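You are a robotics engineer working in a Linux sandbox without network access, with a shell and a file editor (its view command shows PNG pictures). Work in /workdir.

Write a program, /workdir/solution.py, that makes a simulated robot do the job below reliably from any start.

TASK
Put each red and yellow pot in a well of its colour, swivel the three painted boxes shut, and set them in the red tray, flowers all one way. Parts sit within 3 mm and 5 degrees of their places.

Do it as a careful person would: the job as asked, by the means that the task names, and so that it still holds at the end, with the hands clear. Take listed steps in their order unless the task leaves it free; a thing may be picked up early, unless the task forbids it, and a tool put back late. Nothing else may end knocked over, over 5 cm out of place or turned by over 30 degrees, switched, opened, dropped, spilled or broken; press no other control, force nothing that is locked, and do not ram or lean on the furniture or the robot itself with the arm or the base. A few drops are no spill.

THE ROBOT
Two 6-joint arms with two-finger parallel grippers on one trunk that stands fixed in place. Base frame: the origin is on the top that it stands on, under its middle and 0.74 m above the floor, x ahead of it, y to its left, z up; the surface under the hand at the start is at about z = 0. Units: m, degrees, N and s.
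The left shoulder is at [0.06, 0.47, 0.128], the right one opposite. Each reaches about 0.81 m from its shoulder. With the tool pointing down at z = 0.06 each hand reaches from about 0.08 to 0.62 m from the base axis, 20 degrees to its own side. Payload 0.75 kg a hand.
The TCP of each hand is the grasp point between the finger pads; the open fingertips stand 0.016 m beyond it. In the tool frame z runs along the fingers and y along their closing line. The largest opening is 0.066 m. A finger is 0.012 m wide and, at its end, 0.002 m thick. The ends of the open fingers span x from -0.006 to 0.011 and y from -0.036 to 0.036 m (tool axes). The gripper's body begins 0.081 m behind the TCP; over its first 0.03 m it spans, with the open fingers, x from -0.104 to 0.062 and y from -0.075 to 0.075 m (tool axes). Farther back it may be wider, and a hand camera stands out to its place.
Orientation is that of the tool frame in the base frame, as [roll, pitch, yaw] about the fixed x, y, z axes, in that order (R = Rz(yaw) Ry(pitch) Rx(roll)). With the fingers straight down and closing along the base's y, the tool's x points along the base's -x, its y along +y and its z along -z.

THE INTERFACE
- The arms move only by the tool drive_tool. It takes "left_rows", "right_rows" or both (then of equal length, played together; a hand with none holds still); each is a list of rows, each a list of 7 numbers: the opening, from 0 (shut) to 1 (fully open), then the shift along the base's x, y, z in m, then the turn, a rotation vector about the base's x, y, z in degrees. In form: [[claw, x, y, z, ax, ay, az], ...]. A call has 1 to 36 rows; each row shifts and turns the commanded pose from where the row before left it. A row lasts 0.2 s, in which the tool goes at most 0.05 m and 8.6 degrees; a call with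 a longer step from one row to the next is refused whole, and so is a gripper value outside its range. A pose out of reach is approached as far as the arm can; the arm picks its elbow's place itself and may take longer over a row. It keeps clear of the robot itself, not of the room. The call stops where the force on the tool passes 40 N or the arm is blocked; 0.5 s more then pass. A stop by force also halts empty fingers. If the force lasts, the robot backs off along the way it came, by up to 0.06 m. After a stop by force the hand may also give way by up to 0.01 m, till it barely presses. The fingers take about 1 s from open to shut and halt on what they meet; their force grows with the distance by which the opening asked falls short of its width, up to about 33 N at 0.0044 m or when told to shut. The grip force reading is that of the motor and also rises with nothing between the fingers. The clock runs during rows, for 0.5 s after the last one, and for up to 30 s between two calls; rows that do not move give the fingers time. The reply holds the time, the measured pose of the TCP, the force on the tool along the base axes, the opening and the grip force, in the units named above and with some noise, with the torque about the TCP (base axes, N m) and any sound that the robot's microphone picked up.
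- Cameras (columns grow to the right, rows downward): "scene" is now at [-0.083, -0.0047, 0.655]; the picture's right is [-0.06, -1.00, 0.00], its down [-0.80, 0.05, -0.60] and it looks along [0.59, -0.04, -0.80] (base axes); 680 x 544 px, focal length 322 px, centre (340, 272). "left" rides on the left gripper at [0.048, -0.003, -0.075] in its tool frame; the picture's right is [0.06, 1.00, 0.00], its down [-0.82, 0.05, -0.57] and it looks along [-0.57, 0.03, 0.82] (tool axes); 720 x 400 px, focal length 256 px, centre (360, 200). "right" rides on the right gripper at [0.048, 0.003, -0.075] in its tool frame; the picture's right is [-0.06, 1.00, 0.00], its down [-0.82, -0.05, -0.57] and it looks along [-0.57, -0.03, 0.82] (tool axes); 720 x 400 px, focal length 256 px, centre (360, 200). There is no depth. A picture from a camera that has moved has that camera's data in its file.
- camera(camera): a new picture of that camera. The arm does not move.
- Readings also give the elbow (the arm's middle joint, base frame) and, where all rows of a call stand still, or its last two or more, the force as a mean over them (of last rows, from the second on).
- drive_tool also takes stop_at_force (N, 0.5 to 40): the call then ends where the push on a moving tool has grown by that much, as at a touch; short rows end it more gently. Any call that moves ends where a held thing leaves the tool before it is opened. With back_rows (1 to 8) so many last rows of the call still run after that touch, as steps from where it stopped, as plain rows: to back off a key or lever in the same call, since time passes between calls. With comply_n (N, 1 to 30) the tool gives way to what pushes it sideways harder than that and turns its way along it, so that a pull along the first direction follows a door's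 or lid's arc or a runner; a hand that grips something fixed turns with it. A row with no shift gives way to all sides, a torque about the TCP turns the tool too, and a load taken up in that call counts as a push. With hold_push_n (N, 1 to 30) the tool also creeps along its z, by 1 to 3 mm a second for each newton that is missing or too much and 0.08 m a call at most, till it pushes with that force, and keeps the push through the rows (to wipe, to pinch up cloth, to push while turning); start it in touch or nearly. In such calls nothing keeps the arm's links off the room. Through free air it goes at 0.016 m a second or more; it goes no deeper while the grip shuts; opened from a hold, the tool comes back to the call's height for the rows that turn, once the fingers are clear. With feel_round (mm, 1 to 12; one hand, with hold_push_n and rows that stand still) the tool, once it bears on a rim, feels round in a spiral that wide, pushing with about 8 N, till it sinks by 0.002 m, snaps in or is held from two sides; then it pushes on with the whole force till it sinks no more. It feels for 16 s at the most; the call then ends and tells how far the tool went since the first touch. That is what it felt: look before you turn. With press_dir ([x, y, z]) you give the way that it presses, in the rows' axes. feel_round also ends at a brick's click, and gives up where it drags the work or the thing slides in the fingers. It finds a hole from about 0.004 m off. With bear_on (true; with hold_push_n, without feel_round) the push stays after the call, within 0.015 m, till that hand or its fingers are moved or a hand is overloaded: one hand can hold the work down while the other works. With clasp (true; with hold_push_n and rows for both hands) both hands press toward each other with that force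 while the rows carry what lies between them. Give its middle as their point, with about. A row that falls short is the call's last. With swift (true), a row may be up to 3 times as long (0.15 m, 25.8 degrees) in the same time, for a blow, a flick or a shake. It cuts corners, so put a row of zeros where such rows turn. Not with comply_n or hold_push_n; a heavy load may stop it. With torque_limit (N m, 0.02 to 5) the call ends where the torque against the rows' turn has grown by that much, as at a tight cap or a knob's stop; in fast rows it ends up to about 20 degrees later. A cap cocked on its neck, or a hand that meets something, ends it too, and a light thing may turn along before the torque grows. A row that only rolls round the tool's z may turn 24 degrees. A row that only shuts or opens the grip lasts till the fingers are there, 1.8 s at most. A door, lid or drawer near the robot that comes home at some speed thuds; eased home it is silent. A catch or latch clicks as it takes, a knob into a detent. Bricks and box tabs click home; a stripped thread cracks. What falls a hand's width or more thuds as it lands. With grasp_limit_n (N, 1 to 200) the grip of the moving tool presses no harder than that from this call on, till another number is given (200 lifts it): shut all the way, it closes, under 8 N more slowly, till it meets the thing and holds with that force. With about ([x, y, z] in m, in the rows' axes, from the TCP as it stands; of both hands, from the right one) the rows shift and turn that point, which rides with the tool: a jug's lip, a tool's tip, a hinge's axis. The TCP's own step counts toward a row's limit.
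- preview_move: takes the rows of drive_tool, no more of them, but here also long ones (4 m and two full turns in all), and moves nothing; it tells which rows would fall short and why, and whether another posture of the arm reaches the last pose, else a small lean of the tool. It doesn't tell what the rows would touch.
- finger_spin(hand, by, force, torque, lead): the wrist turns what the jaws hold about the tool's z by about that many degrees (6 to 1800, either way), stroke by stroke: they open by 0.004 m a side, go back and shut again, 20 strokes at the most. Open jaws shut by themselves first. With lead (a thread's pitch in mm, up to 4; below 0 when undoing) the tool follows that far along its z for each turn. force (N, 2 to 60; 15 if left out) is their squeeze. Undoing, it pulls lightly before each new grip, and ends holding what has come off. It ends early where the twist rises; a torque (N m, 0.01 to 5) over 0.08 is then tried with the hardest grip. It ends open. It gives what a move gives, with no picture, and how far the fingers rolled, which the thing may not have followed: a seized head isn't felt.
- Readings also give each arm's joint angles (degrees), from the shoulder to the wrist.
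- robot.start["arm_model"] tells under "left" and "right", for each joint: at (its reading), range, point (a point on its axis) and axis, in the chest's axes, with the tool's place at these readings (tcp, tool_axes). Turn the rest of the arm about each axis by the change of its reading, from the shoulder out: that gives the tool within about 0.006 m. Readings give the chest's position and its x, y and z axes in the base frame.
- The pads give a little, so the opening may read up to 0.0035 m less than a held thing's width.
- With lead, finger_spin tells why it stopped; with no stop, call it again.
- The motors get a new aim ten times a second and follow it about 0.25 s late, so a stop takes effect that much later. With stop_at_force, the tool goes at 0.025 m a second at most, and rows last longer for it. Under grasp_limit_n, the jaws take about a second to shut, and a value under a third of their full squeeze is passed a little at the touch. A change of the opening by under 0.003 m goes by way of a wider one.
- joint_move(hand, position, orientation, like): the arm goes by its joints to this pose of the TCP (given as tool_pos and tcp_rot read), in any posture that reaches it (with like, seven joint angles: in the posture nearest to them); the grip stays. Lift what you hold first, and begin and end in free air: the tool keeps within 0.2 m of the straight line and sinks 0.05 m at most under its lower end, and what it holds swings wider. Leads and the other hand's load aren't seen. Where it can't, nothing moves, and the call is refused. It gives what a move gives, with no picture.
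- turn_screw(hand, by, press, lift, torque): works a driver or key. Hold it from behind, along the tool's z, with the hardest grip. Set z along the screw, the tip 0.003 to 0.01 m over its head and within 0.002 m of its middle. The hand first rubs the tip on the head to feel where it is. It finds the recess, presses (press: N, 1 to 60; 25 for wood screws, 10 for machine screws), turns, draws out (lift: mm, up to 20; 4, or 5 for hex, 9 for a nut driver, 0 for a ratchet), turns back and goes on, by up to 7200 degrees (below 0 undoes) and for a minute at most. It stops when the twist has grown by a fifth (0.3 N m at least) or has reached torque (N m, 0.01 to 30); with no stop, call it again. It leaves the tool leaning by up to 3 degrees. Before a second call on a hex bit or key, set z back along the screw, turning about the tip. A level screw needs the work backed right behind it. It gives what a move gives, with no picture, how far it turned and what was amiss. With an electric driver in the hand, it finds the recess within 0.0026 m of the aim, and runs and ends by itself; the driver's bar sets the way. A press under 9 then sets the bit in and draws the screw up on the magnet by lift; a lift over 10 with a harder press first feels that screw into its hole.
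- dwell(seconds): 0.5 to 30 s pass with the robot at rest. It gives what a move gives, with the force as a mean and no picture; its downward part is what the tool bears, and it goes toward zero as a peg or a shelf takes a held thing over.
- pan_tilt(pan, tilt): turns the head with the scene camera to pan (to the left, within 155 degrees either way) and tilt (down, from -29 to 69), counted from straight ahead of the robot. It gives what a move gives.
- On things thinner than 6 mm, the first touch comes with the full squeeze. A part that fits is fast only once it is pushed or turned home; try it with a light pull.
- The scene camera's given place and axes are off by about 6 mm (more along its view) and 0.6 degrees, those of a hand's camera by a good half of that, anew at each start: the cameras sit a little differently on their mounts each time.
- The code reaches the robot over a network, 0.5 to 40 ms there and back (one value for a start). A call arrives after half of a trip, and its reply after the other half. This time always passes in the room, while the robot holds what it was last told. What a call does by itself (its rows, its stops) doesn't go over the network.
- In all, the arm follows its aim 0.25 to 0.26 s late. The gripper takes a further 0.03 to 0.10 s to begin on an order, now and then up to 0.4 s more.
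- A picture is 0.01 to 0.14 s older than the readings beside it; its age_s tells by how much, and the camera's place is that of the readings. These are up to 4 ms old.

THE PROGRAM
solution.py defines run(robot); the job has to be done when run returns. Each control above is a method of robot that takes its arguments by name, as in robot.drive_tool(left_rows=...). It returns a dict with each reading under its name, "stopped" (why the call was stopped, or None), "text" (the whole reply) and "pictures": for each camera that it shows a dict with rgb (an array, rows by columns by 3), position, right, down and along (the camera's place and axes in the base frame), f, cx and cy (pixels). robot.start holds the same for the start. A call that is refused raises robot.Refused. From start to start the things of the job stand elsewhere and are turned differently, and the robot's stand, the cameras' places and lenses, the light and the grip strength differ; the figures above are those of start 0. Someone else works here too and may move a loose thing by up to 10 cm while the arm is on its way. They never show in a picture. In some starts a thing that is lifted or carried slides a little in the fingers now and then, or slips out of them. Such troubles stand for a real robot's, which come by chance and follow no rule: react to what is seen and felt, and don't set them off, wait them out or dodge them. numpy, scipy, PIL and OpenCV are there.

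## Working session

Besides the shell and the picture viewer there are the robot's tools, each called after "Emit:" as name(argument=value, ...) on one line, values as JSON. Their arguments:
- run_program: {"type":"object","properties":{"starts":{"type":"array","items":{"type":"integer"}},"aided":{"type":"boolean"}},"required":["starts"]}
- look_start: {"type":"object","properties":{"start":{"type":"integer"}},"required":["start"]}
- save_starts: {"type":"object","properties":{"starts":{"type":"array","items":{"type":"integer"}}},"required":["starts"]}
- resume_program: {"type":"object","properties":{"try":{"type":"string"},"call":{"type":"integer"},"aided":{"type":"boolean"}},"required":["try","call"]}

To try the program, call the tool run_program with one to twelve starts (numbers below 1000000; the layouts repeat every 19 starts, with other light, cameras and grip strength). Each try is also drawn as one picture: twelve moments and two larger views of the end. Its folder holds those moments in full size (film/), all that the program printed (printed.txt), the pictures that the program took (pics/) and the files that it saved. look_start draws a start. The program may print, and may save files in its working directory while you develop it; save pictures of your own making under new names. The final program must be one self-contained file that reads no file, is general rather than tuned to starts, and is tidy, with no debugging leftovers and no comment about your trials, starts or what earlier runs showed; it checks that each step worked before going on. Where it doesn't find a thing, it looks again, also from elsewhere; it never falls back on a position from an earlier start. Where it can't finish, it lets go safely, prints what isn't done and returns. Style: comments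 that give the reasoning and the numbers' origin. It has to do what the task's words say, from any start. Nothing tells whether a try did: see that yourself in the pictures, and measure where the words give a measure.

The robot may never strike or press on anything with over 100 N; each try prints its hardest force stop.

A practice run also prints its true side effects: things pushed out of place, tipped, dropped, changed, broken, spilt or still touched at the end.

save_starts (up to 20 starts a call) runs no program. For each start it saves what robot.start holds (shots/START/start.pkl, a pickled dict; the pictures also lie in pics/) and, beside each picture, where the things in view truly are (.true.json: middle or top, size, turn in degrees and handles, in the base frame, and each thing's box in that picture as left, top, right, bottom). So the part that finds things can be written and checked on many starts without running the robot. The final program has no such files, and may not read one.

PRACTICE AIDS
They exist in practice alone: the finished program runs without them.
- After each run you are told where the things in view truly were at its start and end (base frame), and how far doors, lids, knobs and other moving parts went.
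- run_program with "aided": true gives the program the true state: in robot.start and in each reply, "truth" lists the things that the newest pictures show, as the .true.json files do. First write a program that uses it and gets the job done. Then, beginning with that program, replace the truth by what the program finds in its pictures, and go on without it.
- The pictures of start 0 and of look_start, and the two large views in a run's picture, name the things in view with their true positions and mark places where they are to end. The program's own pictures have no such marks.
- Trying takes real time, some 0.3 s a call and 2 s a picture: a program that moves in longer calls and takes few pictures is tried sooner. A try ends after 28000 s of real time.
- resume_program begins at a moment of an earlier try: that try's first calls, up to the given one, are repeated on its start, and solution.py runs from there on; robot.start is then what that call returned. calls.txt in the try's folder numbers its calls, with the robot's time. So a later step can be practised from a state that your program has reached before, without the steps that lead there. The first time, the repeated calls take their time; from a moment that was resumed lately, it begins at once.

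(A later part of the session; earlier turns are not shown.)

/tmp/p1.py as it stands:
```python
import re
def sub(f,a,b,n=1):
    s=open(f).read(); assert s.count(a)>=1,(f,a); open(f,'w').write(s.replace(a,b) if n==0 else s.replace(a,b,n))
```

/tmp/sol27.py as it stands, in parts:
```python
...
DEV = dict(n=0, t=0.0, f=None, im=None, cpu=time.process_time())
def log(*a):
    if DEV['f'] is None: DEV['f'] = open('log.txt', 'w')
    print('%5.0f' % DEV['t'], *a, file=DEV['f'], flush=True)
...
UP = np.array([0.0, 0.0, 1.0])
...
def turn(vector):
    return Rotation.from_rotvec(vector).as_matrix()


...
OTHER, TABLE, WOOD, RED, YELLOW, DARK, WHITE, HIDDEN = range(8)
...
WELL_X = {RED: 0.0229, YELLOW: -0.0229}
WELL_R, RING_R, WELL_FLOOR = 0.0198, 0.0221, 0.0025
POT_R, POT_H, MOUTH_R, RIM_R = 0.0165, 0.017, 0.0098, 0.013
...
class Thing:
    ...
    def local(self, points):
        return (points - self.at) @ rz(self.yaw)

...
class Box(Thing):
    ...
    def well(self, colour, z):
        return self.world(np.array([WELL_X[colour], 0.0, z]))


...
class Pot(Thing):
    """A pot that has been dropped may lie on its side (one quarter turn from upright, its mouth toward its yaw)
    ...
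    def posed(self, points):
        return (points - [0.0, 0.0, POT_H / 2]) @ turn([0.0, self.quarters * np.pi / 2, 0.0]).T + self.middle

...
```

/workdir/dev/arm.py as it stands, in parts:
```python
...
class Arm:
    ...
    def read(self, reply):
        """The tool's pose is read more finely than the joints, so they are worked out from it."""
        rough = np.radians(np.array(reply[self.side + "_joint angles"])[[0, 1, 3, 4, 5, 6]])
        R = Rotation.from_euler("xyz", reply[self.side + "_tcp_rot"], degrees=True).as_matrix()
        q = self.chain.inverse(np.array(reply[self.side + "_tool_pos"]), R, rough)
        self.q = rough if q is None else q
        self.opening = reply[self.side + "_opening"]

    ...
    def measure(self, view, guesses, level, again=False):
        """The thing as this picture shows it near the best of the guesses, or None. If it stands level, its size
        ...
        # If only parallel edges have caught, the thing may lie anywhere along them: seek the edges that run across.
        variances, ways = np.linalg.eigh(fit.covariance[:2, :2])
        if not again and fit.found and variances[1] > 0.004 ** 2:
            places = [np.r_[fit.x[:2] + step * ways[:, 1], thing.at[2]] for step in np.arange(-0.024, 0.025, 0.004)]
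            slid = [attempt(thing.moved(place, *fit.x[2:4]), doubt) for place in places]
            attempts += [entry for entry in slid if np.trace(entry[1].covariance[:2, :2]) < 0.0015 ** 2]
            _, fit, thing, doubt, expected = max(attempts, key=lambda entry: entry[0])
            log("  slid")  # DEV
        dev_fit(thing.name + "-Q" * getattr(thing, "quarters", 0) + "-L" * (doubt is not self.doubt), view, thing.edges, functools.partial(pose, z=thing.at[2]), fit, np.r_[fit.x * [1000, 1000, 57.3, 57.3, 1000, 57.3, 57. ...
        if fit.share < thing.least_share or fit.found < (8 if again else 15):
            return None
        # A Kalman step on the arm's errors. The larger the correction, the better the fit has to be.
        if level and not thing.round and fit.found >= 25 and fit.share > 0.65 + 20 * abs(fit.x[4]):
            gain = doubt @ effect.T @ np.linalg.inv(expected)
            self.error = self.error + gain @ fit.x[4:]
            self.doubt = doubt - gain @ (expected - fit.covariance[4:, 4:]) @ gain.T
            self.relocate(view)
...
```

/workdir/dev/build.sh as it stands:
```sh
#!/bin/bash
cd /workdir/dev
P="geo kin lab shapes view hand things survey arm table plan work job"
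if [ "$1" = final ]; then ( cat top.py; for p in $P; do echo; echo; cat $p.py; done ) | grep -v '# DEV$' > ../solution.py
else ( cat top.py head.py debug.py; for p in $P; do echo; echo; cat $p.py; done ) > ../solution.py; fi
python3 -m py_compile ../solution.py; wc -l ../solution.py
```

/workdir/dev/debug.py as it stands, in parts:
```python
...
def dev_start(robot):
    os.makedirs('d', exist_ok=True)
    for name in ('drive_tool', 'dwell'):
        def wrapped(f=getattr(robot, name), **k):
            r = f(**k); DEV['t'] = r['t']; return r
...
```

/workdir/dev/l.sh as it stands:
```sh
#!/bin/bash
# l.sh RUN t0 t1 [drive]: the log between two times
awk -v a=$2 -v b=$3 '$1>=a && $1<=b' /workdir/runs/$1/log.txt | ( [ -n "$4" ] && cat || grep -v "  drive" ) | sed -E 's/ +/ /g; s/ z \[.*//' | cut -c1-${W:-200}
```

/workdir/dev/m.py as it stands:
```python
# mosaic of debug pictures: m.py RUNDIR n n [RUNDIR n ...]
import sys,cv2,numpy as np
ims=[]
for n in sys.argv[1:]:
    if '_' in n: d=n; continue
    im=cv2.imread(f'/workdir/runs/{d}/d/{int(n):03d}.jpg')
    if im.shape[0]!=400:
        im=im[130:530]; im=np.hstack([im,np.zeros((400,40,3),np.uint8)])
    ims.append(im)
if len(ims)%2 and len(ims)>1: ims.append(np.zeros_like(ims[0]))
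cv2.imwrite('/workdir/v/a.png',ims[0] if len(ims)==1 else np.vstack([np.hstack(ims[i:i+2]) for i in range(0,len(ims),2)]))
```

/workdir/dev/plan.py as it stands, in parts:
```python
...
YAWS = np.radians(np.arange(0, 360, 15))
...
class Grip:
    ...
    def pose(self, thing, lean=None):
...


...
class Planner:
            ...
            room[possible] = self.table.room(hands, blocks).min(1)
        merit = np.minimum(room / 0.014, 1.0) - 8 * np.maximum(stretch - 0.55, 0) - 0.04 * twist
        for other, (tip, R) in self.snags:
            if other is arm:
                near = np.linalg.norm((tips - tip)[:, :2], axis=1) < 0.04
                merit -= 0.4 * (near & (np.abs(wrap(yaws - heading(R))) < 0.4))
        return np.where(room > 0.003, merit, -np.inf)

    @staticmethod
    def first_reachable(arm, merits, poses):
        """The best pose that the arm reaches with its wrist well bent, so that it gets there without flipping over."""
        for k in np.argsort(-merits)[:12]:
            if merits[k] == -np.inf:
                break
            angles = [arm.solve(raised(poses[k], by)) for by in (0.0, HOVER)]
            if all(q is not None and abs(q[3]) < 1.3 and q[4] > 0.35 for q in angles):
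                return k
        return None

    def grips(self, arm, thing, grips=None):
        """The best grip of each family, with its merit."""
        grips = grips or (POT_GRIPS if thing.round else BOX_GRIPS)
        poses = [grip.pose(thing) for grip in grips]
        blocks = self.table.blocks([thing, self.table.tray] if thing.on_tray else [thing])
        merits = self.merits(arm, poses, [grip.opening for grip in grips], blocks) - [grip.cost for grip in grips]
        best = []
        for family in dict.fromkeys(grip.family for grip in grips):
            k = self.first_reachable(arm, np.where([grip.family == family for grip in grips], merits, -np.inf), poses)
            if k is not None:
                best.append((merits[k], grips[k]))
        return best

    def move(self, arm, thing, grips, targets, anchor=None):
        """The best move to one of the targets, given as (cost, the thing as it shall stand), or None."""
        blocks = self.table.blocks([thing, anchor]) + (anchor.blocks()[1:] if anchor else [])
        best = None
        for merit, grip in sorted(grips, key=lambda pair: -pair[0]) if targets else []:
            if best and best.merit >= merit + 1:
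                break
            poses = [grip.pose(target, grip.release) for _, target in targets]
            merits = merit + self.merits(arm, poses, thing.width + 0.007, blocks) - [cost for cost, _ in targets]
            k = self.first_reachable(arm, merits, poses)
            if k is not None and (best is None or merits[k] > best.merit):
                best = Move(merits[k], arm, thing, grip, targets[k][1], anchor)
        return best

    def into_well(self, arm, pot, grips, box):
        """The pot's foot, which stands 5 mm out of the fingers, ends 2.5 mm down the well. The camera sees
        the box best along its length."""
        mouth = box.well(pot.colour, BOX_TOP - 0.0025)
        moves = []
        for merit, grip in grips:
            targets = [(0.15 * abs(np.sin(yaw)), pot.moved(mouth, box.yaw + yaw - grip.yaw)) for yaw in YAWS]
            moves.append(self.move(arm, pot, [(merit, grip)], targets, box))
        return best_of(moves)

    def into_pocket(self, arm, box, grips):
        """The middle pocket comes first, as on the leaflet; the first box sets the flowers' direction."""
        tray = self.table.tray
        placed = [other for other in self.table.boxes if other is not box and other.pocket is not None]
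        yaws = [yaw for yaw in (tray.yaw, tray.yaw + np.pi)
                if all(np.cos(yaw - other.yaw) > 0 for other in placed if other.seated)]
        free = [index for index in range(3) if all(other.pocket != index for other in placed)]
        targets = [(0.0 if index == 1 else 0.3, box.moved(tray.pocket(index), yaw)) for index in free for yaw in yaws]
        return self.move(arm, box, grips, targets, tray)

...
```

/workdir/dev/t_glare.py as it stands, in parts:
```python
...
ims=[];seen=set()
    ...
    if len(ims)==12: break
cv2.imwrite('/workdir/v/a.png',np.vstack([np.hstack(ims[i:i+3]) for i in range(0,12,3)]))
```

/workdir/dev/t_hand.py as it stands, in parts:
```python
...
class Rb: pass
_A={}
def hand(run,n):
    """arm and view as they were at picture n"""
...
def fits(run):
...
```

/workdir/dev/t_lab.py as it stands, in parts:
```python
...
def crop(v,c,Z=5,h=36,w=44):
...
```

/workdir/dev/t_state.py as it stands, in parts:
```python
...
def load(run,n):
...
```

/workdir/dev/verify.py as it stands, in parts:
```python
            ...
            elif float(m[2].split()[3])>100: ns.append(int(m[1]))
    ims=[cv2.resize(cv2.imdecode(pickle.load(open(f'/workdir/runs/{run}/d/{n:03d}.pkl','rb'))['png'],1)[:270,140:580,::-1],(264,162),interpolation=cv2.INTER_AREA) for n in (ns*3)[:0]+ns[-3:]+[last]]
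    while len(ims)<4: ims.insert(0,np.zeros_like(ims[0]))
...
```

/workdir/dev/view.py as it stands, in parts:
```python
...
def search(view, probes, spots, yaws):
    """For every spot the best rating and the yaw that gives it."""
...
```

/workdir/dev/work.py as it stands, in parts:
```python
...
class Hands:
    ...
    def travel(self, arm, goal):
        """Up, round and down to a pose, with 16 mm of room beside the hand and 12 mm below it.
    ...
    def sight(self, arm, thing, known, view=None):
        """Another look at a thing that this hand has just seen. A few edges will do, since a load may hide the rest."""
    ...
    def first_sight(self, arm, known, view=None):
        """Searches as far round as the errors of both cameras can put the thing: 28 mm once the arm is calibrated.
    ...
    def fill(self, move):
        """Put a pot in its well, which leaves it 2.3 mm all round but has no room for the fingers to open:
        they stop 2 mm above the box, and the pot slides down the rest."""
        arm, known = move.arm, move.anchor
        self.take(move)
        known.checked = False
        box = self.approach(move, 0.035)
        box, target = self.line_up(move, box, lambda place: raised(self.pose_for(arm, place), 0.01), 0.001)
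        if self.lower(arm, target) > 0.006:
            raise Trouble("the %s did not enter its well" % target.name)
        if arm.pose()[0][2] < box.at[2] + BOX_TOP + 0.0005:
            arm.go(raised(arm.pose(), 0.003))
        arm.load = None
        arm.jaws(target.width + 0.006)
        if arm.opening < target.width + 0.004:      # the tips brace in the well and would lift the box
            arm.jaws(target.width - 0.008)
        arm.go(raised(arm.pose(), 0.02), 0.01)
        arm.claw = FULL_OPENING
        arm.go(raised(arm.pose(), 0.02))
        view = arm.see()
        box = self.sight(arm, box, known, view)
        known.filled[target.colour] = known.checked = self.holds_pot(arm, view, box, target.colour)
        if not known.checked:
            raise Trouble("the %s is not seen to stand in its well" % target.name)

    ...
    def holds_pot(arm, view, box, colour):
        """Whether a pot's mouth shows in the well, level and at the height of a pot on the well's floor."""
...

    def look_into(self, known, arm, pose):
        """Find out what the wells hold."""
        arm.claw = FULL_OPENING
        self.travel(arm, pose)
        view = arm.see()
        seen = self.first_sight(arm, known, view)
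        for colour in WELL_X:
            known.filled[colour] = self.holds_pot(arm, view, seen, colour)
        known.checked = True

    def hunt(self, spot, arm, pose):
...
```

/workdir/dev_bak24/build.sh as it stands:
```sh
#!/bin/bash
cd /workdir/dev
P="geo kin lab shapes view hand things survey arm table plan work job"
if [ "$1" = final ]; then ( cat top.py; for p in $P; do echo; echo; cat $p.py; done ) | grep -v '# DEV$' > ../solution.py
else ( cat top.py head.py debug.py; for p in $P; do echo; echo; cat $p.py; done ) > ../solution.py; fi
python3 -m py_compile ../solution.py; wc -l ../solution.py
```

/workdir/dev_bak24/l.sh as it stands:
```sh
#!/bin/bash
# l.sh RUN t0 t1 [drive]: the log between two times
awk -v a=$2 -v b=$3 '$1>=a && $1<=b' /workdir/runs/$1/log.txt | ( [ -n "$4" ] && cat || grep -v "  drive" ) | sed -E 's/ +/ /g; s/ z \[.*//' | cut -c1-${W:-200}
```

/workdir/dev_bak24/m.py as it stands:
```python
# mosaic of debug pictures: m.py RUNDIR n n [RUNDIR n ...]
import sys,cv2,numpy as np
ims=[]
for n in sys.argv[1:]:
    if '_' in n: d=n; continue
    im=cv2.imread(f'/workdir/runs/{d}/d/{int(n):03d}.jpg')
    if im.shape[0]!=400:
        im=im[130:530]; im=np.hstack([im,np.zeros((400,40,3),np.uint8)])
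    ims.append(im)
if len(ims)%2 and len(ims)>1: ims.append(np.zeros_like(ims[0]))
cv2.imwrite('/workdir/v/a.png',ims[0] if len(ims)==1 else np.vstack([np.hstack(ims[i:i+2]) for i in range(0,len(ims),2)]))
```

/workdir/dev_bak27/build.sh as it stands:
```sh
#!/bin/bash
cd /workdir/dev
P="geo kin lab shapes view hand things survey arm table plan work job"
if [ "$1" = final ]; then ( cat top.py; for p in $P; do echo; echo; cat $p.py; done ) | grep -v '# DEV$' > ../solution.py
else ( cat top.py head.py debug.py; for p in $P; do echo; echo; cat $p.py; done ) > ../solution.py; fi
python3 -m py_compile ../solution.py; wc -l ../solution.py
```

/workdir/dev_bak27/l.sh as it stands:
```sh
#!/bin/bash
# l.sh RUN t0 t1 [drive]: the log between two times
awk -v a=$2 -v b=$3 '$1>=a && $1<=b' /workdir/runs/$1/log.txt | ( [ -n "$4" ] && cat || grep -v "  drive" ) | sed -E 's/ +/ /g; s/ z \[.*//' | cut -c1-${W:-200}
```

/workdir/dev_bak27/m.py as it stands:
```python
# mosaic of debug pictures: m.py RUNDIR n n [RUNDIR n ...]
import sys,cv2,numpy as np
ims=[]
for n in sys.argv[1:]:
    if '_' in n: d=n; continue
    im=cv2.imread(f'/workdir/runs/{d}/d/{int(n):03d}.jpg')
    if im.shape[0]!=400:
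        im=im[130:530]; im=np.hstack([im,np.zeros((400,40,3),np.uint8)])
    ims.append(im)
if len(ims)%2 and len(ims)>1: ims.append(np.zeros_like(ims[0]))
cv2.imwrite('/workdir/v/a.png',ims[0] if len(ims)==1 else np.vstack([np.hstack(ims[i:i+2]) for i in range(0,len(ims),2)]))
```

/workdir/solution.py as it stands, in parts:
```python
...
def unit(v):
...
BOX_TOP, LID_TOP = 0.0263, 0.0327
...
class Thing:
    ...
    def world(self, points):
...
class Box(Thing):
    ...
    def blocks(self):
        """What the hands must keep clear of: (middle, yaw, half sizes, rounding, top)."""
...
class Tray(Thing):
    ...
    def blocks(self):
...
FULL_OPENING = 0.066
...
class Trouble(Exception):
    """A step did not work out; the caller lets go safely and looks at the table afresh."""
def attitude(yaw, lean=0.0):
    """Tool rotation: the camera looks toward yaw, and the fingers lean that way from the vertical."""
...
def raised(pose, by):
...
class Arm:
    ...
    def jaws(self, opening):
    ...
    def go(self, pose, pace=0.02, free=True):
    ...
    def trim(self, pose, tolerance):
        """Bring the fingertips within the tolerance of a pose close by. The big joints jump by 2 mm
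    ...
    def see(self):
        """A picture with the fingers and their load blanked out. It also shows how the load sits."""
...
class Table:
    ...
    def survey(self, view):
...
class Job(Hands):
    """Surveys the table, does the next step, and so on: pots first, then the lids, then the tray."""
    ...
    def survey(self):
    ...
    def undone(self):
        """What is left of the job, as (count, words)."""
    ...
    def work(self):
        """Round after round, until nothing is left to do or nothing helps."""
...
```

```bash
cd /workdir/dev; ./l.sh 028_start2014 210 251 d | cut -c1-200; ./l.sh 028_start2014 420 434 | cut -c1-200;  ./l.sh 028_start2014 546 560 | cut -c1-200; python3 m.py 028_start2014 39 40 41 42 43 44 2>&1 | tail -1
```

```text
 210 drive 13 [ 1.8 -1.5 0.4] [-0.1 -0.5 0.5 -0.3 -0.2 -0.4] sag [-0.1 0.7 0.6 -0. -1.2 0.4]
 210 SURVEY #42 cpu 24 b(256,164,-137,l131RY|0.98 0.69) b(413,-303,-95,l126RY|0.94 0.67) b(466,281,-54,l128Y|0.93 0.64) r(468,-79|0.91 0.84) t(313,-81,-29|0.00 0.00)
 210 STEP fill left red pot (468,-79)->(479,262) merit 1.29 grip x0 z8 yaw 300 lean 34 open 48
 210 travel left [469. -80.4 65.6] yaw -60 room 0.016
 217 drive 24 [ 0.7 -1.8 1.8] [-0. -0.6 1.6 0. -0.9 -0. ] sag [-0.1 0.2 0.9 -0.3 -1.3 0.1]
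 217 fit #43 red pot share 1.00 n 67 [470. -79.8 -0. 0. -0.2 -0.1 0.3 0.5 0.4 0. ]
 217 offset [ 2.3 -1. 0.2] 0.0
 219 drive 4 [-0.4 3. 0.9] [ 0.1 0.9 -1.4 0.2 0.5 -0. ] sag [-0.1 -0.3 2.2 -0.2 -2. 0.1]
 219 fit #44 red pot share 0.86 n 64 [469.5 -81.3 -0. 0. 1.2 0. 0.1 0.2 0.3 0. ]
 220 drive 1 [0.4 3. 1.8] [ 0.1 0.9 -1.3 0.2 0.5 -0.1] sag [-0.1 0. 1.7 -0.2 -1.8 0.1]
 221 drive 1 [0.6 0.3 1. ] [ 0. 0.1 -0.2 0.3 0.2 -0.3] sag [-0.1 0.3 1.2 -0.1 -1.7 0.1]
 222 drive 1 [-0.7 0.7 -0. ] [ 0. 0.2 -0.3 -0.1 -0. -0. ] sag [-0.1 0.4 1.2 0. -1.6 -0. ]
 224 drive 2 [-0.3 0.6 2.1] [ 0. 0.1 0.3 -0.2 -0.6 0.3] sag [-0. 0.4 1. -0. -1.6 -0. ]
 224 fit #45 red pot share 0.81 n 63 [470.1 -81.7 -0. 0. -0.2 0. 0.4 0.2 0.3 0. ]
 225 gripped red pot 0.0317 [-0. 0.3 2.3] [4.7 0.1 5.8]
 225 travel left [479.4 261.8 66.3] yaw -54 room 0.016
 231 drive 23 [-3.4 3.4 -3.6] [ 0.1 0.2 -0.8 0.7 0.2 -0.8] sag [-0. 0.5 1.1 -0.1 -1.9 0.1]
 231 fit #46 hold red pot share 0.82 n 51 [ 1.4 0.3 0.4 -1. 0.2 0. 0. ]
 231 fit #46 box share 1.00 n 122 [468.4 281.8 -54.6 128.3 -0.7 -0.1 0.2 0.2 0.2 0.1]
 231 offset [2. 1.3 0.4] -0.0
 232 drive 3 [ 1.3 -0.1 1.5] [-0.1 0.3 -0.2 -0.1 0.8 -0.1] sag [ 0. 0.6 0.5 0.5 -1.7 -0.6]
 232 fit #47 hold red pot share 0.84 n 53 [-0.7 0.1 1.1 0.2 -0.5 -0. 0. ]
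 232 fit #47 box share 1.00 n 116 [466.7 281. -54.5 128.3 0.4 -0.1 0.1 0.1 0.1 0.1]
 234 drive 1 [0.2 0.6 0.2] [-0.1 0.1 -0.1 0.5 0.3 -0.3] sag [-0. 0.7 0.4 0.5 -1.4 -0.6]
 235 drive 3 [-2.1 1.9 -0.7] [ 0. 0.3 -0.5 0.4 0.1 -0.4] sag [-0.1 0.8 0.4 0.7 -1.3 -0.7]
 235 lowered [-2.1 1.9 -1.7]
 238 drive 3 [-0.5 0.6 -2.8] [ 0. -0.3 -0. 0.2 0. -0.4] sag [-0.1 0.8 0.4 0.7 -1.3 -0.7]
 240 drive 2 [ 0.4 -0.6 -0.9] [-0. -0.3 0.2 0. -0.2 0.2] sag [-0.1 0.7 0.4 0.7 -1.3 -0.8]
 240 fit #48 box share 0.99 n 142 [466.2 281. -54.6 128.3 -0.2 -0. 0. 0.2 0.2 0.2]
 240 fit #48 red pot share 0.33 n 16 [479.5 261.7 -0. 0. -6. -7.8 -4.8 0.9 1. 0. ]
 240 TROUBLE the red pot is not seen to stand in its well 
 240 travel left [260. 470. 250.] yaw -0 room 0.016
 243 drive 12 [ 3.8 -3.9 0.3] [-0.2 -0.4 0.4 -0.9 0.5 0.9] sag [-0.1 0.6 0.5 0.7 -1.3 -0.8]
 243 SURVEY #49 cpu 26 b(256,164,-137,l131RY|0.98 0.71) b(465,281,-54,l128Y|0.95 0.68) b(413,-303,-95,l126RY|0.94 0.66) t(313,-81,-29|0.00 0.00)
 243 STEP look_into [465.2 281.5] left 
 243 travel left [465.2 281.5 85. ] yaw 36 room 0.016
 248 drive 11 [-1.4 0.3 2.9] [-0.1 0.5 -0.2 0. -0.2 0.2] sag [-0.2 0.2 0.7 0. -0.9 -0. ]
 248 fit #50 box share 0.96 n 294 [464.9 281.7 -54.3 129.8 0. -0.2 0.3 0.2 0.2 0.1]
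 248 offset [-0.2 0.3 0. ] -0.0
 248 fit #50 red pot share 0.46 n 22 [491.5 244.4 -0. 0. -10.3 -16.3 -10.4 2.1 2.6 0. ]
 248 fit #50 yellow pot share 1.00 n 48 [450.9 300.7 -0. 0. 1.1 0.1 -0.4 3.4 3.1 0. ]
 248 in well [-1.3 0.4 -1.1] 0.40480850566104226
 248 travel left [260. 470. 250.] yaw -0 room 0.016
 251 drive 11 [ 0.6 -1.1 0.2] [-0.2 -0.2 0.2 -0.1 -0.2 -0.7] sag [-0.2 0.6 0.6 0.1 -1.1 0.1]
 251 SURVEY #51 cpu 28 b(256,164,-137,l131RY|0.98 0.70) b(465,282,-54,l128Y|0.96 0.68) b(413,-303,-95,l126RY|0.94 0.67) t(313,-82,-29|0.00 0.00)
 251 STEP hunt [0.3 0.2 0. ] left 
 251 travel left [240. 339.9 55. ] yaw -60 room 0.016
 420 SURVEY #85 cpu 56 b(101,224,-137,l131RY|0.98 0.80) b(371,191,-39,l127Y|0.96 0.66) b(546,-338,175,l129RY|0.92 0.55) t(313,-83,-29|0.00 0.00)
 420 STEP look_into [370.9 190.8] left 
 420 travel left [370.9 190.8 85. ] yaw -129 room 0.016
 428 fit #86 box share 0.94 n 284 [372.3 192.2 -39.1 130. 0.3 0.2 0. 0.2 0.2 0.1]
 428 offset [ 1.5 1.3 -0.3] -1.0
 428 fit #86 red pot share 0.75 n 36 [402.7 160.4 0. 0. -10.1 -13.2 -12.6 2.4 1.7 0. ]
 428 in well [-0.6 -1.8 -1.1] 18.260519671379196
 428 fit #86 yellow pot share 0.81 n 39 [352.7 204.5 0. 0. 1.2 -1. -0.2 3.4 3.6 0. ]
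 428 in well [-1.4 -0.1 -0.9] 0.9981871909454209
 428 travel left [260. 470. 250.] yaw -0 room 0.016
 434 SURVEY #87 cpu 58 b(101,224,-137,l131RY|0.98 0.79) b(371,191,-38,l127Y|0.96 0.66) b(546,-338,175,l129RY|0.92 0.55) t(312,-83,-29|0.00 0.00)
 434 STEP look_into [ 545.9 -338.4] right 
 434 travel right [ 545.9 -338.4 85. ] yaw 85 room 0.016
 546 SURVEY #108 cpu 87 b(102,228,-137,l131RY|0.99 0.79) b(374,194,-39,l127Y|0.97 0.67) b(548,-336,175,l130RY|0.92 0.52) t(314,-80,-29|0.00 0.00)
 546 STEP look_into [373.5 194.5] left 
 546 travel left [373.5 194.5 85. ] yaw -129 room 0.016
 554 fit #109 box share 0.95 n 289 [372.7 193.2 -39.3 130.1 -0.3 0.1 0.2 0.2 0.2 0.1]
 554 offset [-0.6 -1.4 0.2] -1.0
 554 fit #109 red pot share 0.73 n 35 [404.3 163.1 -0. 0. -10.5 -13.6 -13.2 2.3 1.5 0. ]
 554 in well [-0.8 -1.8 -0.6] 18.9754320489896
 554 fit #109 yellow pot share 0.79 n 38 [353.2 207.4 0. 0. 0.5 -0.8 0.8 2.9 3.2 0. ]
 554 in well [-1.4 -0.1 -0.7] 1.15096480752835
 554 travel left [260. 470. 250.] yaw -0 room 0.016
 560 SURVEY #110 cpu 88 b(102,228,-137,l130RY|0.99 0.78) b(374,195,-39,l127Y|0.96 0.68) b(548,-336,175,l130RY|0.92 0.53) t(314,-80,-29|0.00 0.00)
 560 STEP look_into [ 547.5 -335.6] right 
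 560 travel right [ 547.5 -335.6 85. ] yaw 85 room 0.016
```

```bash
cd /workdir/dev; cat > crop.py <<'E'
# raw crops, enlarged: crop.py RUN n x0 y0 w h ...
import sys,cv2,pickle,numpy as np
run=sys.argv[1]; a=list(map(int,sys.argv[2:])); ims=[]
for n,x,y,w,h in zip(*[iter(a)]*5):
    r=pickle.load(open(f'/workdir/runs/{run}/d/{n:03d}.pkl','rb')); im=cv2.imdecode(r['png'],1)[...,::-1][y:y+h,x:x+w]
    im=cv2.resize(im,(720,int(720*h/w)),interpolation=cv2.INTER_CUBIC); cv2.putText(im,str(n),(5,20),0,0.7,(255,255,255)); ims.append(im)
if len(ims)%2: ims.append(np.zeros_like(ims[0]))
cv2.imwrite('/workdir/v/a.png',np.vstack([np.hstack(ims[i:i+2]) for i in range(0,len(ims),2)]))
E
python3 crop.py 028_start2014 46 180 60 360 220 47 180 60 360 220 48 180 60 360 220 50 180 20 360 220 86 180 20 360 220 109 180 20 360 220
```

```text
(no output)
```

View /workdir/v/a.png

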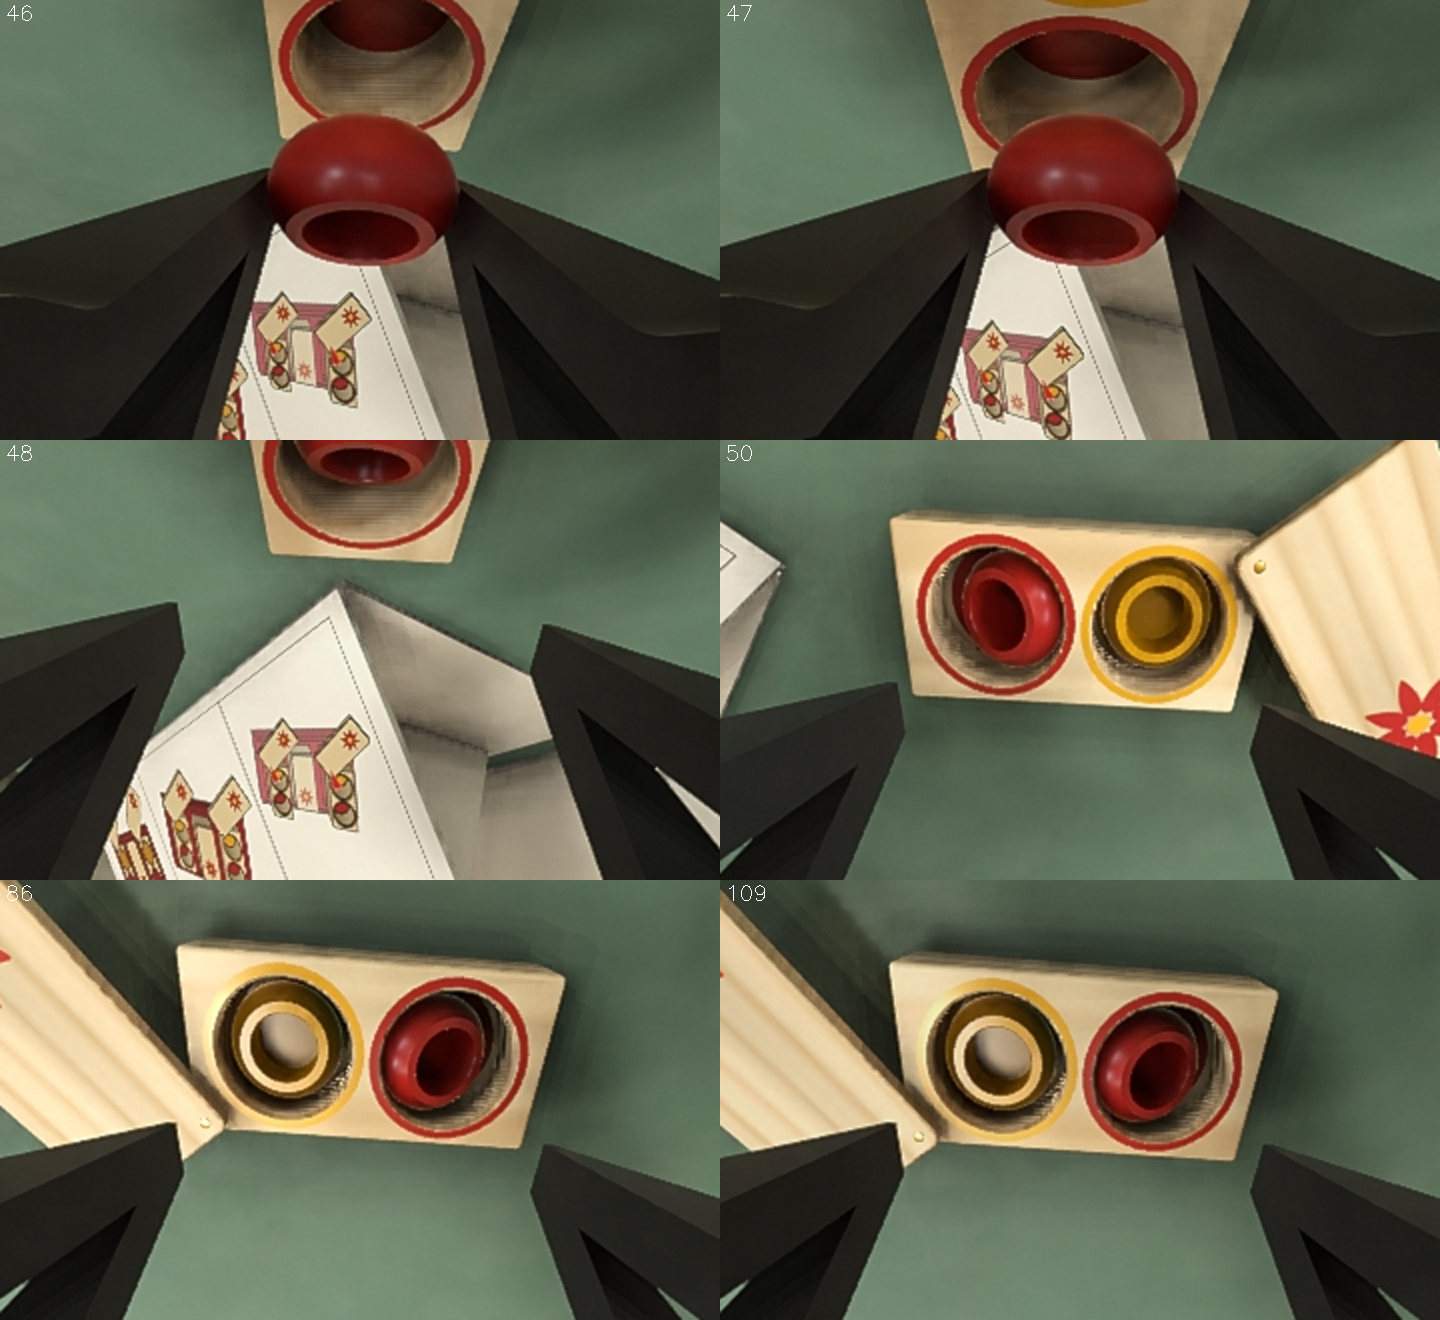

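```bash
cd /workdir/runs; cat > /tmp/rel.py <<'E'
import re,glob,sys,numpy as np
rows=[]
for d in sorted(sum([glob.glob(p) for p in sys.argv[1:]],[])):
    step=None
    for l in open(d+'/log.txt'):
        m=re.search(r'STEP (\w+)',l)
        if m:
            step=m.group(1); lean=re.search(r'lean (-?\d+)',l); lean=int(lean[1]) if lean else 0; low=None
        m=re.search(r'lowered \[(.*)\]',l)
        if m and step=='fill': low=np.array(m[1].split(),float); rows.append([*low,lean,np.nan])
        m=re.search(r'in well \[(.*)\] (\S+)',l)
        if m and step=='fill' and low is not None: rows[-1][4]=float(m[2])
R=np.array(rows); lat=np.hypot(R[:,0],R[:,1]); np.set_printoptions(precision=1,suppress=True)
print(len(R),'lateral pct 50/75/90/97/100',np.percentile(lat,[50,75,90,97,100]),'z',np.percentile(R[:,2],[0,3,25,50,75,97,100]))
for lean in (0,12,24,34):
    k=R[:,3]==lean; print(lean,k.sum(),np.percentile(lat[k],[50,90,100]), (lat[k]>2.3).sum())
print(R[lat>2.3])
print('tilt',np.nanpercentile(R[:,4],[50,90,99,100]))
E
python3 /tmp/rel.py '021*' '023*' '024*' '025*' '027*' '028*'; head -5 028_start2014/calls.txt | cut -c1-200; awk '$0 ~ /t=2(3[4-9]|4[0-9])/ || ($2+0>=234 && $2+0<=249)' 028_start2014/calls.txt | cut -c1-120 | head -20
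```

```text
387 lateral pct 50/75/90/97/100 [1.  1.5 2.  2.5 3.4] z [-2.8 -2.2 -1.3 -0.8 -0.1  1.4  7.7]
0 231 [1.1 2.  3. ] 7
12 42 [0.9 1.9 3. ] 4
24 31 [0.9 2.  3.4] 2
34 83 [1.2 1.8 2.8] 2
[[-2.   1.4 -1.1  0.   1.5]
 [-2.1 -2.2 -2.2  0.   0.7]
 [-2.4 -0.9 -0.7  0.   0.4]
 [ 2.2 -1.8  1.5 24.   0.9]
 [-1.8 -1.7 -1.2  0.   0.7]
 [-2.3  1.  -1.2 12.   1. ]
 [-2.4  1.8 -2.6 12.   1.2]
 [-2.2 -1.4 -1.   0.   0.8]
 [-2.6  0.9 -1.3 12.   0.7]
 [-1.9  2.  -1.2  0.   1.1]
 [-2.4  1.4 -1.4 34.   0.5]
 [-2.1  1.9 -1.7 34.   nan]
 [-0.3 -2.8 -1.5  0.   0.7]
 [ 1.4 -2.6  0.4 12.   0.3]
 [ 3.4 -0.3  1.  24.   1.1]]
tilt [0.7 1.5 2.2 2.7]
1 1.5 s pan_tilt
2 5.7 s drive_tool
3 9.1 s drive_tool
4 9.1 s camera
5 15.8 s drive_tool
138 235.3 s drive_tool
139 236.5 s drive_tool
140 238.0 s drive_tool
141 239.5 s drive_tool
142 239.5 s camera
143 243.0 s drive_tool
144 243.0 s camera
145 247.6 s drive_tool
146 247.6 s camera
```

```bash
cd /workdir/dev; cat > t_aslant.py <<'E'
# fits leaning pots in wells to recorded pictures
exec(open('/workdir/dev/t_hand.py').read())
def trial(run,n,x,colour,show=False):
    a,v,r=hand(run,n)
    b=Box([x[0]/1000,x[1]/1000,0],np.radians(x[2]),np.radians(x[3]))
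    b=a.measure(v,[b],True)
    if b is None: return None
    place=b.well(colour,WELL_FLOOR); t0=time.process_time()
    G=[Pot(place,colour,in_well=True)]+[Pot(place+z*UP,colour,q,yaw,in_well=True) for q,z in((0.25,0.003),(0.5,0.006)) for yaw in YAWS[::3]]
    p=a.measure(v,G,level=False)
    if p is None: return 'none'
    foot,mouth=p.posed(np.array([[0,0,0],[0,0,POT_H]]))@p.turn.T+p.at
    if show: cv2.imwrite('/workdir/v/f%s.png'%n,DEV['im'])
    return 'share %.2f q %.2f tilt %.0f mouth %s  %.1fs'%(p.share,p.quarters,np.degrees(np.arccos((mouth-foot)[2]/POT_H)),b.local(mouth)*1000-[WELL_X[colour]*1000,0,0],time.process_time()-t0)
if __name__=='__main__':
    run=sys.argv[1]; want=set(map(int,sys.argv[2:]))
    for n,name,share,found,x in fits(run):
        if name=='box' and x[3]>100 and (not want or n in want):
            r=pickle.load(open(f'/workdir/runs/{run}/d/{n:03d}.pkl','rb'))
            if r['load']: continue
            print(n,'z %.0f'%(r['place'][2]*1000),'R:',trial(run,n,x,RED),'| Y:',trial(run,n,x,YELLOW),flush=True)
E
python3 t_aslant.py 028_start2014 2>&1 | tail -70
```

```text
Traceback (most recent call last):
  File "/workdir/dev/t_aslant.py", line 21, in <module>
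    print(n,'z %.0f'%(r['place'][2]*1000),'R:',trial(run,n,x,RED),'| Y:',trial(run,n,x,YELLOW),flush=True)
                                               ~~~~~^^^^^^^^^^^^^
  File "/workdir/dev/t_aslant.py", line 10, in trial
    p=a.measure(v,G,level=False)
  File "<string>", line 1188, in measure
TypeError: can't multiply sequence by non-int of type 'float'
```

```bash
cd /workdir/dev; sed -i 's/"-Q" \* getattr(thing, "quarters", 0)/"-Q" * int(np.ceil(getattr(thing, "quarters", 0)))/' arm.py; ./build.sh; python3 t_aslant.py 028_start2014 2>&1 | tail -70
```

```text
2355 ../solution.py
2 z 160 R: none | Y: none
3 z 162 R: none | Y: none
5 z 159 R: none | Y: none
6 z 160 R: none | Y: none
13 z 150 R: share 1.00 q 0.00 tilt 1 mouth [ 0.1  0.2 18.3]  0.3s | Y: none
20 z 149 R: share 0.98 q 0.25 tilt 4 mouth [-1.3  0.1 21.9]  0.2s | Y: share 1.00 q 0.00 tilt 1 mouth [ 0.7  0.1 18.7]  0.2s
27 z 106 R: share 0.83 q 0.25 tilt 2 mouth [ 2.1  0.9 18.3]  0.2s | Y: none
34 z 153 R: none | Y: share 1.00 q 0.00 tilt 1 mouth [-0.7 -0.8 18.6]  0.2s
41 z 116 R: none | Y: share 0.92 q 0.25 tilt 2 mouth [ 1.6 -0.6 18.2]  0.2s
48 z 117 R: share 0.75 q 0.25 tilt 29 mouth [ 0.  -0.3 22.8]  0.2s | Y: none
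50 z 173 R: share 0.69 q 0.25 tilt 29 mouth [ 0.2 -0.6 22.9]  0.2s | Y: share 1.00 q 0.00 tilt 0 mouth [-1.1 -0.8 18.4]  0.2s
52 z 127 R: share 0.56 q 0.00 tilt 2 mouth [ 3.2  1.1 18.7]  0.3s | Y: share 0.71 q 0.00 tilt 1 mouth [ 2.2 -0.1 19.2]  0.3s
54 z 130 R: share 1.00 q 0.00 tilt 1 mouth [ 1.3 -2.2 18.6]  0.2s | Y: share 0.83 q 0.00 tilt 1 mouth [ 2.2 -0.3 18.9]  0.2s
56 z 125 R: none | Y: none
58 z 126 R: none | Y: none
60 z 133 R: none | Y: share 0.77 q 0.00 tilt 1 mouth [-1.1 -0.9 19. ]  0.2s
62 z 142 R: share 0.91 q 0.00 tilt 2 mouth [ 0.6  0.4 19.6]  0.2s | Y: share 0.78 q 0.25 tilt 6 mouth [ 0.6  0.  19.2]  0.2s
64 z 151 R: none | Y: none
66 z 126 R: None | Y: None
68 z 161 R: share 1.00 q 0.00 tilt 1 mouth [ 2.2 -1.8 18.4]  0.2s | Y: share 0.90 q 0.00 tilt 1 mouth [ 2.8 -0.1 18.3]  0.2s
69 z 127 R: share 1.00 q 0.25 tilt 3 mouth [ 2.8 -1.8 17.8]  0.2s | Y: share 0.94 q 0.25 tilt 6 mouth [ 2.6 -0.3 18.8]  0.2s
70 z 100 R: share 1.00 q 0.00 tilt 0 mouth [ 2.  -1.8 19. ]  0.2s | Y: share 0.85 q 0.25 tilt 2 mouth [ 2.5 -0.1 19. ]  0.2s
73 z 158 R: share 1.00 q 0.00 tilt 0 mouth [ 0.1  0.3 18.1]  0.2s | Y: share 1.00 q 0.00 tilt 2 mouth [-0.1  0.  18.3]  0.2s
74 z 127 R: share 1.00 q 0.00 tilt 1 mouth [ 0.1  0.3 18.3]  0.2s | Y: share 1.00 q 0.25 tilt 1 mouth [ 0.8 -0.  19.7]  0.2s
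75 z 100 R: share 1.00 q 0.00 tilt 2 mouth [ 0.   0.4 18.6]  0.2s | Y: share 1.00 q 0.25 tilt 2 mouth [ 0.5 -0.  19.3]  0.2s
78 z 159 R: share 0.62 q 0.25 tilt 29 mouth [ 0.3 -0.3 22.4]  0.2s | Y: share 1.00 q 0.00 tilt 1 mouth [-0.7 -0.9 18.5]  0.2s
79 z 129 R: share 0.75 q 0.25 tilt 30 mouth [ 0.7 -0.3 21.9]  0.2s | Y: share 1.00 q 0.00 tilt 1 mouth [-0.6 -0.9 18.4]  0.2s
80 z 100 R: share 0.92 q 0.25 tilt 29 mouth [ 1.7 -0.3 21.3]  0.2s | Y: share 0.94 q 0.00 tilt 1 mouth [-0.6 -0.9 18.6]  0.2s
84 z 170 R: share 1.00 q 0.00 tilt 1 mouth [ 1.7 -1.7 18.8]  0.2s | Y: share 1.00 q 0.00 tilt 1 mouth [ 2.1 -0.  18.6]  0.2s
86 z 172 R: share 0.79 q 0.25 tilt 25 mouth [ 0.1 -0.9 21.7]  0.2s | Y: share 0.81 q 0.00 tilt 1 mouth [-1.  -1.  18.6]  0.2s
88 z 172 R: share 1.00 q 0.00 tilt 1 mouth [ 0.4 -0.1 18.6]  0.2s | Y: share 1.00 q 0.00 tilt 1 mouth [ 0.3 -0.3 18.6]  0.2s
90 z 126 R: share 0.62 q 0.00 tilt 2 mouth [ 3.5 -0.4 19. ]  0.3s | Y: none
92 z 129 R: none | Y: none
94 z 146 R: none | Y: share 1.00 q 0.00 tilt 2 mouth [-1.  -1.6 18.2]  0.1s
96 z 152 R: none | Y: share 0.85 q 0.00 tilt 0 mouth [-0.7 -2.2 17.1]  0.2s
98 z 131 R: share 0.80 q 0.00 tilt 1 mouth [-0.6 -1.4 17.7]  0.2s | Y: share 0.81 q 0.00 tilt 1 mouth [-1.3 -1.6 17.7]  0.2s
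100 z 125 R: none | Y: share 0.80 q 0.00 tilt 1 mouth [-1.2 -2.4 17.3]  0.2s
102 z 132 R: share 0.75 q 0.00 tilt 2 mouth [ 3.   2.4 21. ]  0.2s | Y: share 0.62 q 0.00 tilt 1 mouth [ 1.1 -3.1 17.5]  0.3s
104 z 130 R: share 1.00 q 0.00 tilt 1 mouth [ 0.1 -0.4 18.4]  0.2s | Y: share 1.00 q 0.25 tilt 3 mouth [ 0.9  0.  19.7]  0.2s
107 z 169 R: share 1.00 q 0.00 tilt 1 mouth [ 1.7 -1.7 18.7]  0.2s | Y: share 1.00 q 0.00 tilt 1 mouth [ 2.2 -0.1 18.8]  0.2s
109 z 170 R: share 0.75 q 0.25 tilt 25 mouth [ 0.2 -1.  21.7]  0.2s | Y: share 0.79 q 0.00 tilt 1 mouth [-1.  -1.  18.8]  0.2s
111 z 174 R: share 1.00 q 0.00 tilt 1 mouth [ 0.5 -0.2 18.4]  0.2s | Y: share 1.00 q 0.00 tilt 1 mouth [ 0.3 -0.4 18.5]  0.2s
113 z 127 R: share 0.67 q 0.00 tilt 1 mouth [ 3.6 -0.8 19.1]  0.3s | Y: share 0.58 q 0.00 tilt 8 mouth [ 6.9  3.7 17.8]  0.3s
```

```bash
cd /workdir/dev; cat > /tmp/e3.py <<'E'
exec(open('/tmp/p1.py').read())
sub('work.py', '''            raise Trouble("the %s did not enter its well" % target.name)
        if arm.pose()[0][2] < box.at[2] + BOX_TOP + 0.0005:
            arm.go(raised(arm.pose(), 0.003))
''', '''            raise Trouble("the %s did not enter its well" % target.name)
        if arm.pose()[0][2] < box.at[2] + BOX_TOP + 0.0005:
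            arm.go(raised(arm.pose(), 0.003))
        # The way down strays by up to 3 mm, and a pot that brushes the well's edge may tip and wedge.
        tip, R = arm.pose()
        middle = tip + R @ (arm.hold[1] + arm.hold[0] @ arm.load.middle)
        arm.trim((tip + (target.at - middle) * [1, 1, 0], R), 0.0013)
        log("released", (arm.pose()[0] + arm.pose()[1] @ (arm.hold[1] + arm.hold[0] @ arm.load.middle) - target.at - target.middle) * 1000)  # DEV
        dev_offset(arm)  # DEV
''')
sub('work.py', '''    def look_into(self, known, arm, pose):
        """Find out what the wells hold."""
        arm.claw = FULL_OPENING
        self.travel(arm, pose)
        view = arm.see()
        seen = self.first_sight(arm, known, view)
        for colour in WELL_X:
            known.filled[colour] = self.holds_pot(arm, view, seen, colour)
        known.checked = True
''', '''    @staticmethod
    def raised_rim(arm, view, box, colour):
        """Where to press a pot that leans in its well: 9 mm from the well's middle toward the high side of its rim,
        and 2 mm under the rim of a level pot. In the box's frame; None if no such pot shows."""
        place = box.well(colour, WELL_FLOOR)
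        guesses = [Pot(place + 0.011 * quarters * UP, colour, quarters, yaw, in_well=True)
                   for quarters in (0.3, 0.6) for yaw in YAWS[::3]]
        pot = arm.measure(view, guesses, level=False)
        if pot is None:
            return None
        foot, mouth = pot.posed(np.array([[0.0, 0.0, 0.0], [0.0, 0.0, POT_H]])) @ pot.turn.T + pot.at
        log("aslant", colour, "share %.2f tilt %.0f" % (pot.share, np.degrees(np.arccos((mouth - foot)[2] / POT_H))), "mouth", (mouth - place) * 1000, "foot", (foot - place) * 1000)  # DEV
        return box.local(place + 0.009 * unit((foot - mouth) * [1, 1, 0]) + (POT_H - 0.002) * UP)

    def press(self, arm, known, box, point):
        """Press down to a point in a well with the closed fingers."""
        R = self.planner.into_box(arm, known, box.world(point))
        if R is None:
            return
        self.travel(arm, (box.world(point) + 0.05 * UP, R))
        box = self.sight(arm, box, known)
        arm.jaws(0.0)
        above = box.world(point) + 0.017 * UP, R
        arm.go(above, 0.012)
        arm.trim(above, 0.0015)
        arm.go((box.world(point), R), 0.004, free=False)
        log("pressed", (arm.pose()[0] - box.world(point)) * 1000)  # DEV
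        arm.go(raised(above, 0.015), 0.008, free=False)

    def look_into(self, known, arm, pose):
        """Find out what the wells hold, and press a pot home that leans in one. If it still leans after
        three presses, it is left so; the lid will show whether it lies low enough."""
        for presses in range(4):
            arm.claw = FULL_OPENING
            self.travel(arm, pose)
            view = arm.see()
            seen, points = self.first_sight(arm, known, view), []
            for colour in WELL_X:
                level = self.holds_pot(arm, view, seen, colour)
                point = None if level else self.raised_rim(arm, view, seen, colour)
                known.filled[colour] = level or point is not None
                points += [] if point is None else [point]
            if not points or presses == 3:
                break
            self.press(arm, known, seen, points[0])
        known.checked = True
''')
sub('plan.py', '''    def into_pocket(self, arm, box, grips):''', '''    def into_box(self, arm, box, point):
        """The best rotation in which the closed fingers reach a point in a well, or None."""
        turns = list(itertools.product(YAWS, np.radians([0, 12, 24])))
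        poses = [(point, attitude(yaw, lean)) for yaw, lean in turns]
        merits = self.merits(arm, poses, 0.0, self.table.blocks([box]) + box.blocks()[1:])
        k = self.first_reachable(arm, merits - [lean + 0.15 * abs(np.sin(yaw - box.yaw)) for yaw, lean in turns], poses)
        return None if k is None else poses[k][1]

    def into_pocket(self, arm, box, grips):''')
open('debug.py','a').write('''OFFSET = 0.0
def dev_offset(arm):
    """let go of a pot off the well's middle"""
    if not OFFSET: return
    tip, R = arm.pose(); a = DEV['rng'].uniform(0, 2 * np.pi); d = DEV['rng'].uniform(0.7, 1.3) * OFFSET * np.array([np.cos(a), np.sin(a), 0.0])
    arm.trim((tip + d / 2, R), 0.0005); arm.trim((tip + d, arm.pose()[1]), 0.0005); log('OFFSET', (arm.pose()[0] - tip) * 1000)
def dev_resume(robot, job):
    """after resume_program nothing is known of the wells"""
    job.survey()
    for box in job.table.boxes: box.checked = False
''')
E
python3 /tmp/e3.py; ./build.sh; cat >> ../solution.py <<'E'


def run(robot):
    dev_start(robot)
    print(sorted(robot.start), sorted(robot.start.get('pictures', {})))
    robot.start.setdefault('pictures', {})
    for side in ('left', 'right'):
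        robot.start['pictures'][side] = robot.camera(camera=side)['pictures'][side]
    job = Job(robot)
    for arm in job.arms: arm.parked = True
    dev_resume(robot, job)
    job.work()
    print(job.undone())
E
```

```text
2416 ../solution.py
```

Emit:
resume_program(try="028_start2014", call=143)

```text
start 2014: the program ran to its end; ended at 638 s after 208 calls; force stops 0; side effects: none; picture: runs/029_start2014/film.png
truly, at the start (base frame, m): red gift tray middle [0.321, -0.085, 0.008], turned -119.0 degrees; painted pine box middle [0.268, 0.161, 0.013], turned -129.0 degrees; yellow pot middle [0.116, 0.043, 0.009], turned 46.0 degrees; red pot middle [0.509, -0.279, 0.009], turned -60.0 degrees; painted pine box middle [0.476, 0.279, 0.013], turned -54.0 degrees; yellow pot middle [0.136, -0.166, 0.009], turned 91.0 degrees; red pot middle [0.478, -0.083, 0.009], turned 12.0 degrees; painted pine box middle [0.424, -0.309, 0.013], turned -97.0 degrees; yellow pot middle [0.199, -0.25, 0.009], turned 160.0 degrees; red pot middle [0.342, -0.298, 0.009], turned -63.0 degrees; painted swivel lid middle [0.326, 0.228, 0.03], turned to 130.0 degrees (shut 0.0, open 135.0); painted swivel lid middle [0.436, -0.222, 0.03], turned to 130.0 degrees (shut 0.0, open 135.0); gift set leaflet middle [0.621, -0.007, 0.133], turned -89.0 degrees; painted swivel lid middle [0.426, 0.352, 0.03], turned to 130.0 degrees (shut 0.0, open 135.0); brass top nut middle [0.298, -0.43, 0.023], turned -90.0 degrees; green bead middle [0.293, -0.505, 0.028], turned -90.0 degrees
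truly, at the end (base frame, m): red gift tray middle [0.322, -0.084, 0.008], turned -119.0 degrees; painted pine box middle [0.356, -0.025, 0.017], turned 151.0 degrees; painted pine box middle [0.289, -0.142, 0.017], turned 151.0 degrees; painted pine box middle [0.322, -0.083, 0.017], turned 151.0 degrees; green bead middle [0.293, -0.505, 0.028], turned -90.0 degrees; brass top nut middle [0.298, -0.43, 0.023], turned -90.0 degrees; red bead middle [0.293, -0.585, 0.02], turned -90.0 degrees; short lamp arm middle [0.388, -0.515, 0.012], turned -88.0 degrees; long lamp arm middle [0.463, -0.525, 0.012], turned -88.0 degrees; marble lamp base middle [0.338, -0.75, 0.084], turned -90.0 degrees; painted swivel lid middle [0.289, -0.142, 0.034], turned to 0.0 degrees (shut 0.0, open 135.0)
truly, parts that move: painted swivel lid turns from 0 (shut) to 135 (open) degrees: 130 at the start, 130 to 130 on the way, 130 at the end; painted swivel lid turns from 0 (shut) to 135 (open) degrees: 130 at the start, 130 to 130 on the way, 130 at the end; painted swivel lid turns from 0 (shut) to 135 (open) degrees: 130 at the start, 130 to 130 on the way, 130 at the end; painted swivel lid turns from 0 (shut) to 135 (open) degrees: 130 at the start, -0 to 130 on the way, 0 at the end; painted swivel lid turns from 0 (shut) to 135 (open) degrees: 130 at the start, 130 to 130 on the way, 130 at the end; painted swivel lid turns from 0 (shut) to 135 (open) degrees: 130.4 at the start, 130.4 to 130.4 on the way, 130.4 at the end; painted swivel lid turns from 0 (shut) to 135 (open) degrees: -0 at the start, -0 to -0 on the way, -0 at the end; painted swivel lid turns from 0 (shut) to 135 (open) degrees: -0 at the start, -0 to -0 on the way, -0 at the end
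['arm_model', 'chest axes', 'chest position', 'head pan, tilt', "left joints allow a turn about the tool's z of", 'left_elbow', 'left_finger_force', 'left_joint angles', 'left_moment', 'left_opening', 'left_tcp_rot', 'left_tool_pos', 'left_wrist_force', 'pictures', 'right_elbow', 'right_finger_force', 'right_joint angles', 'right_moment', 'right_opening', 'right_tcp_rot', 'right_tool_pos', 'right_wrist_force', 'stopped', 't', 'text'] []
[]
```

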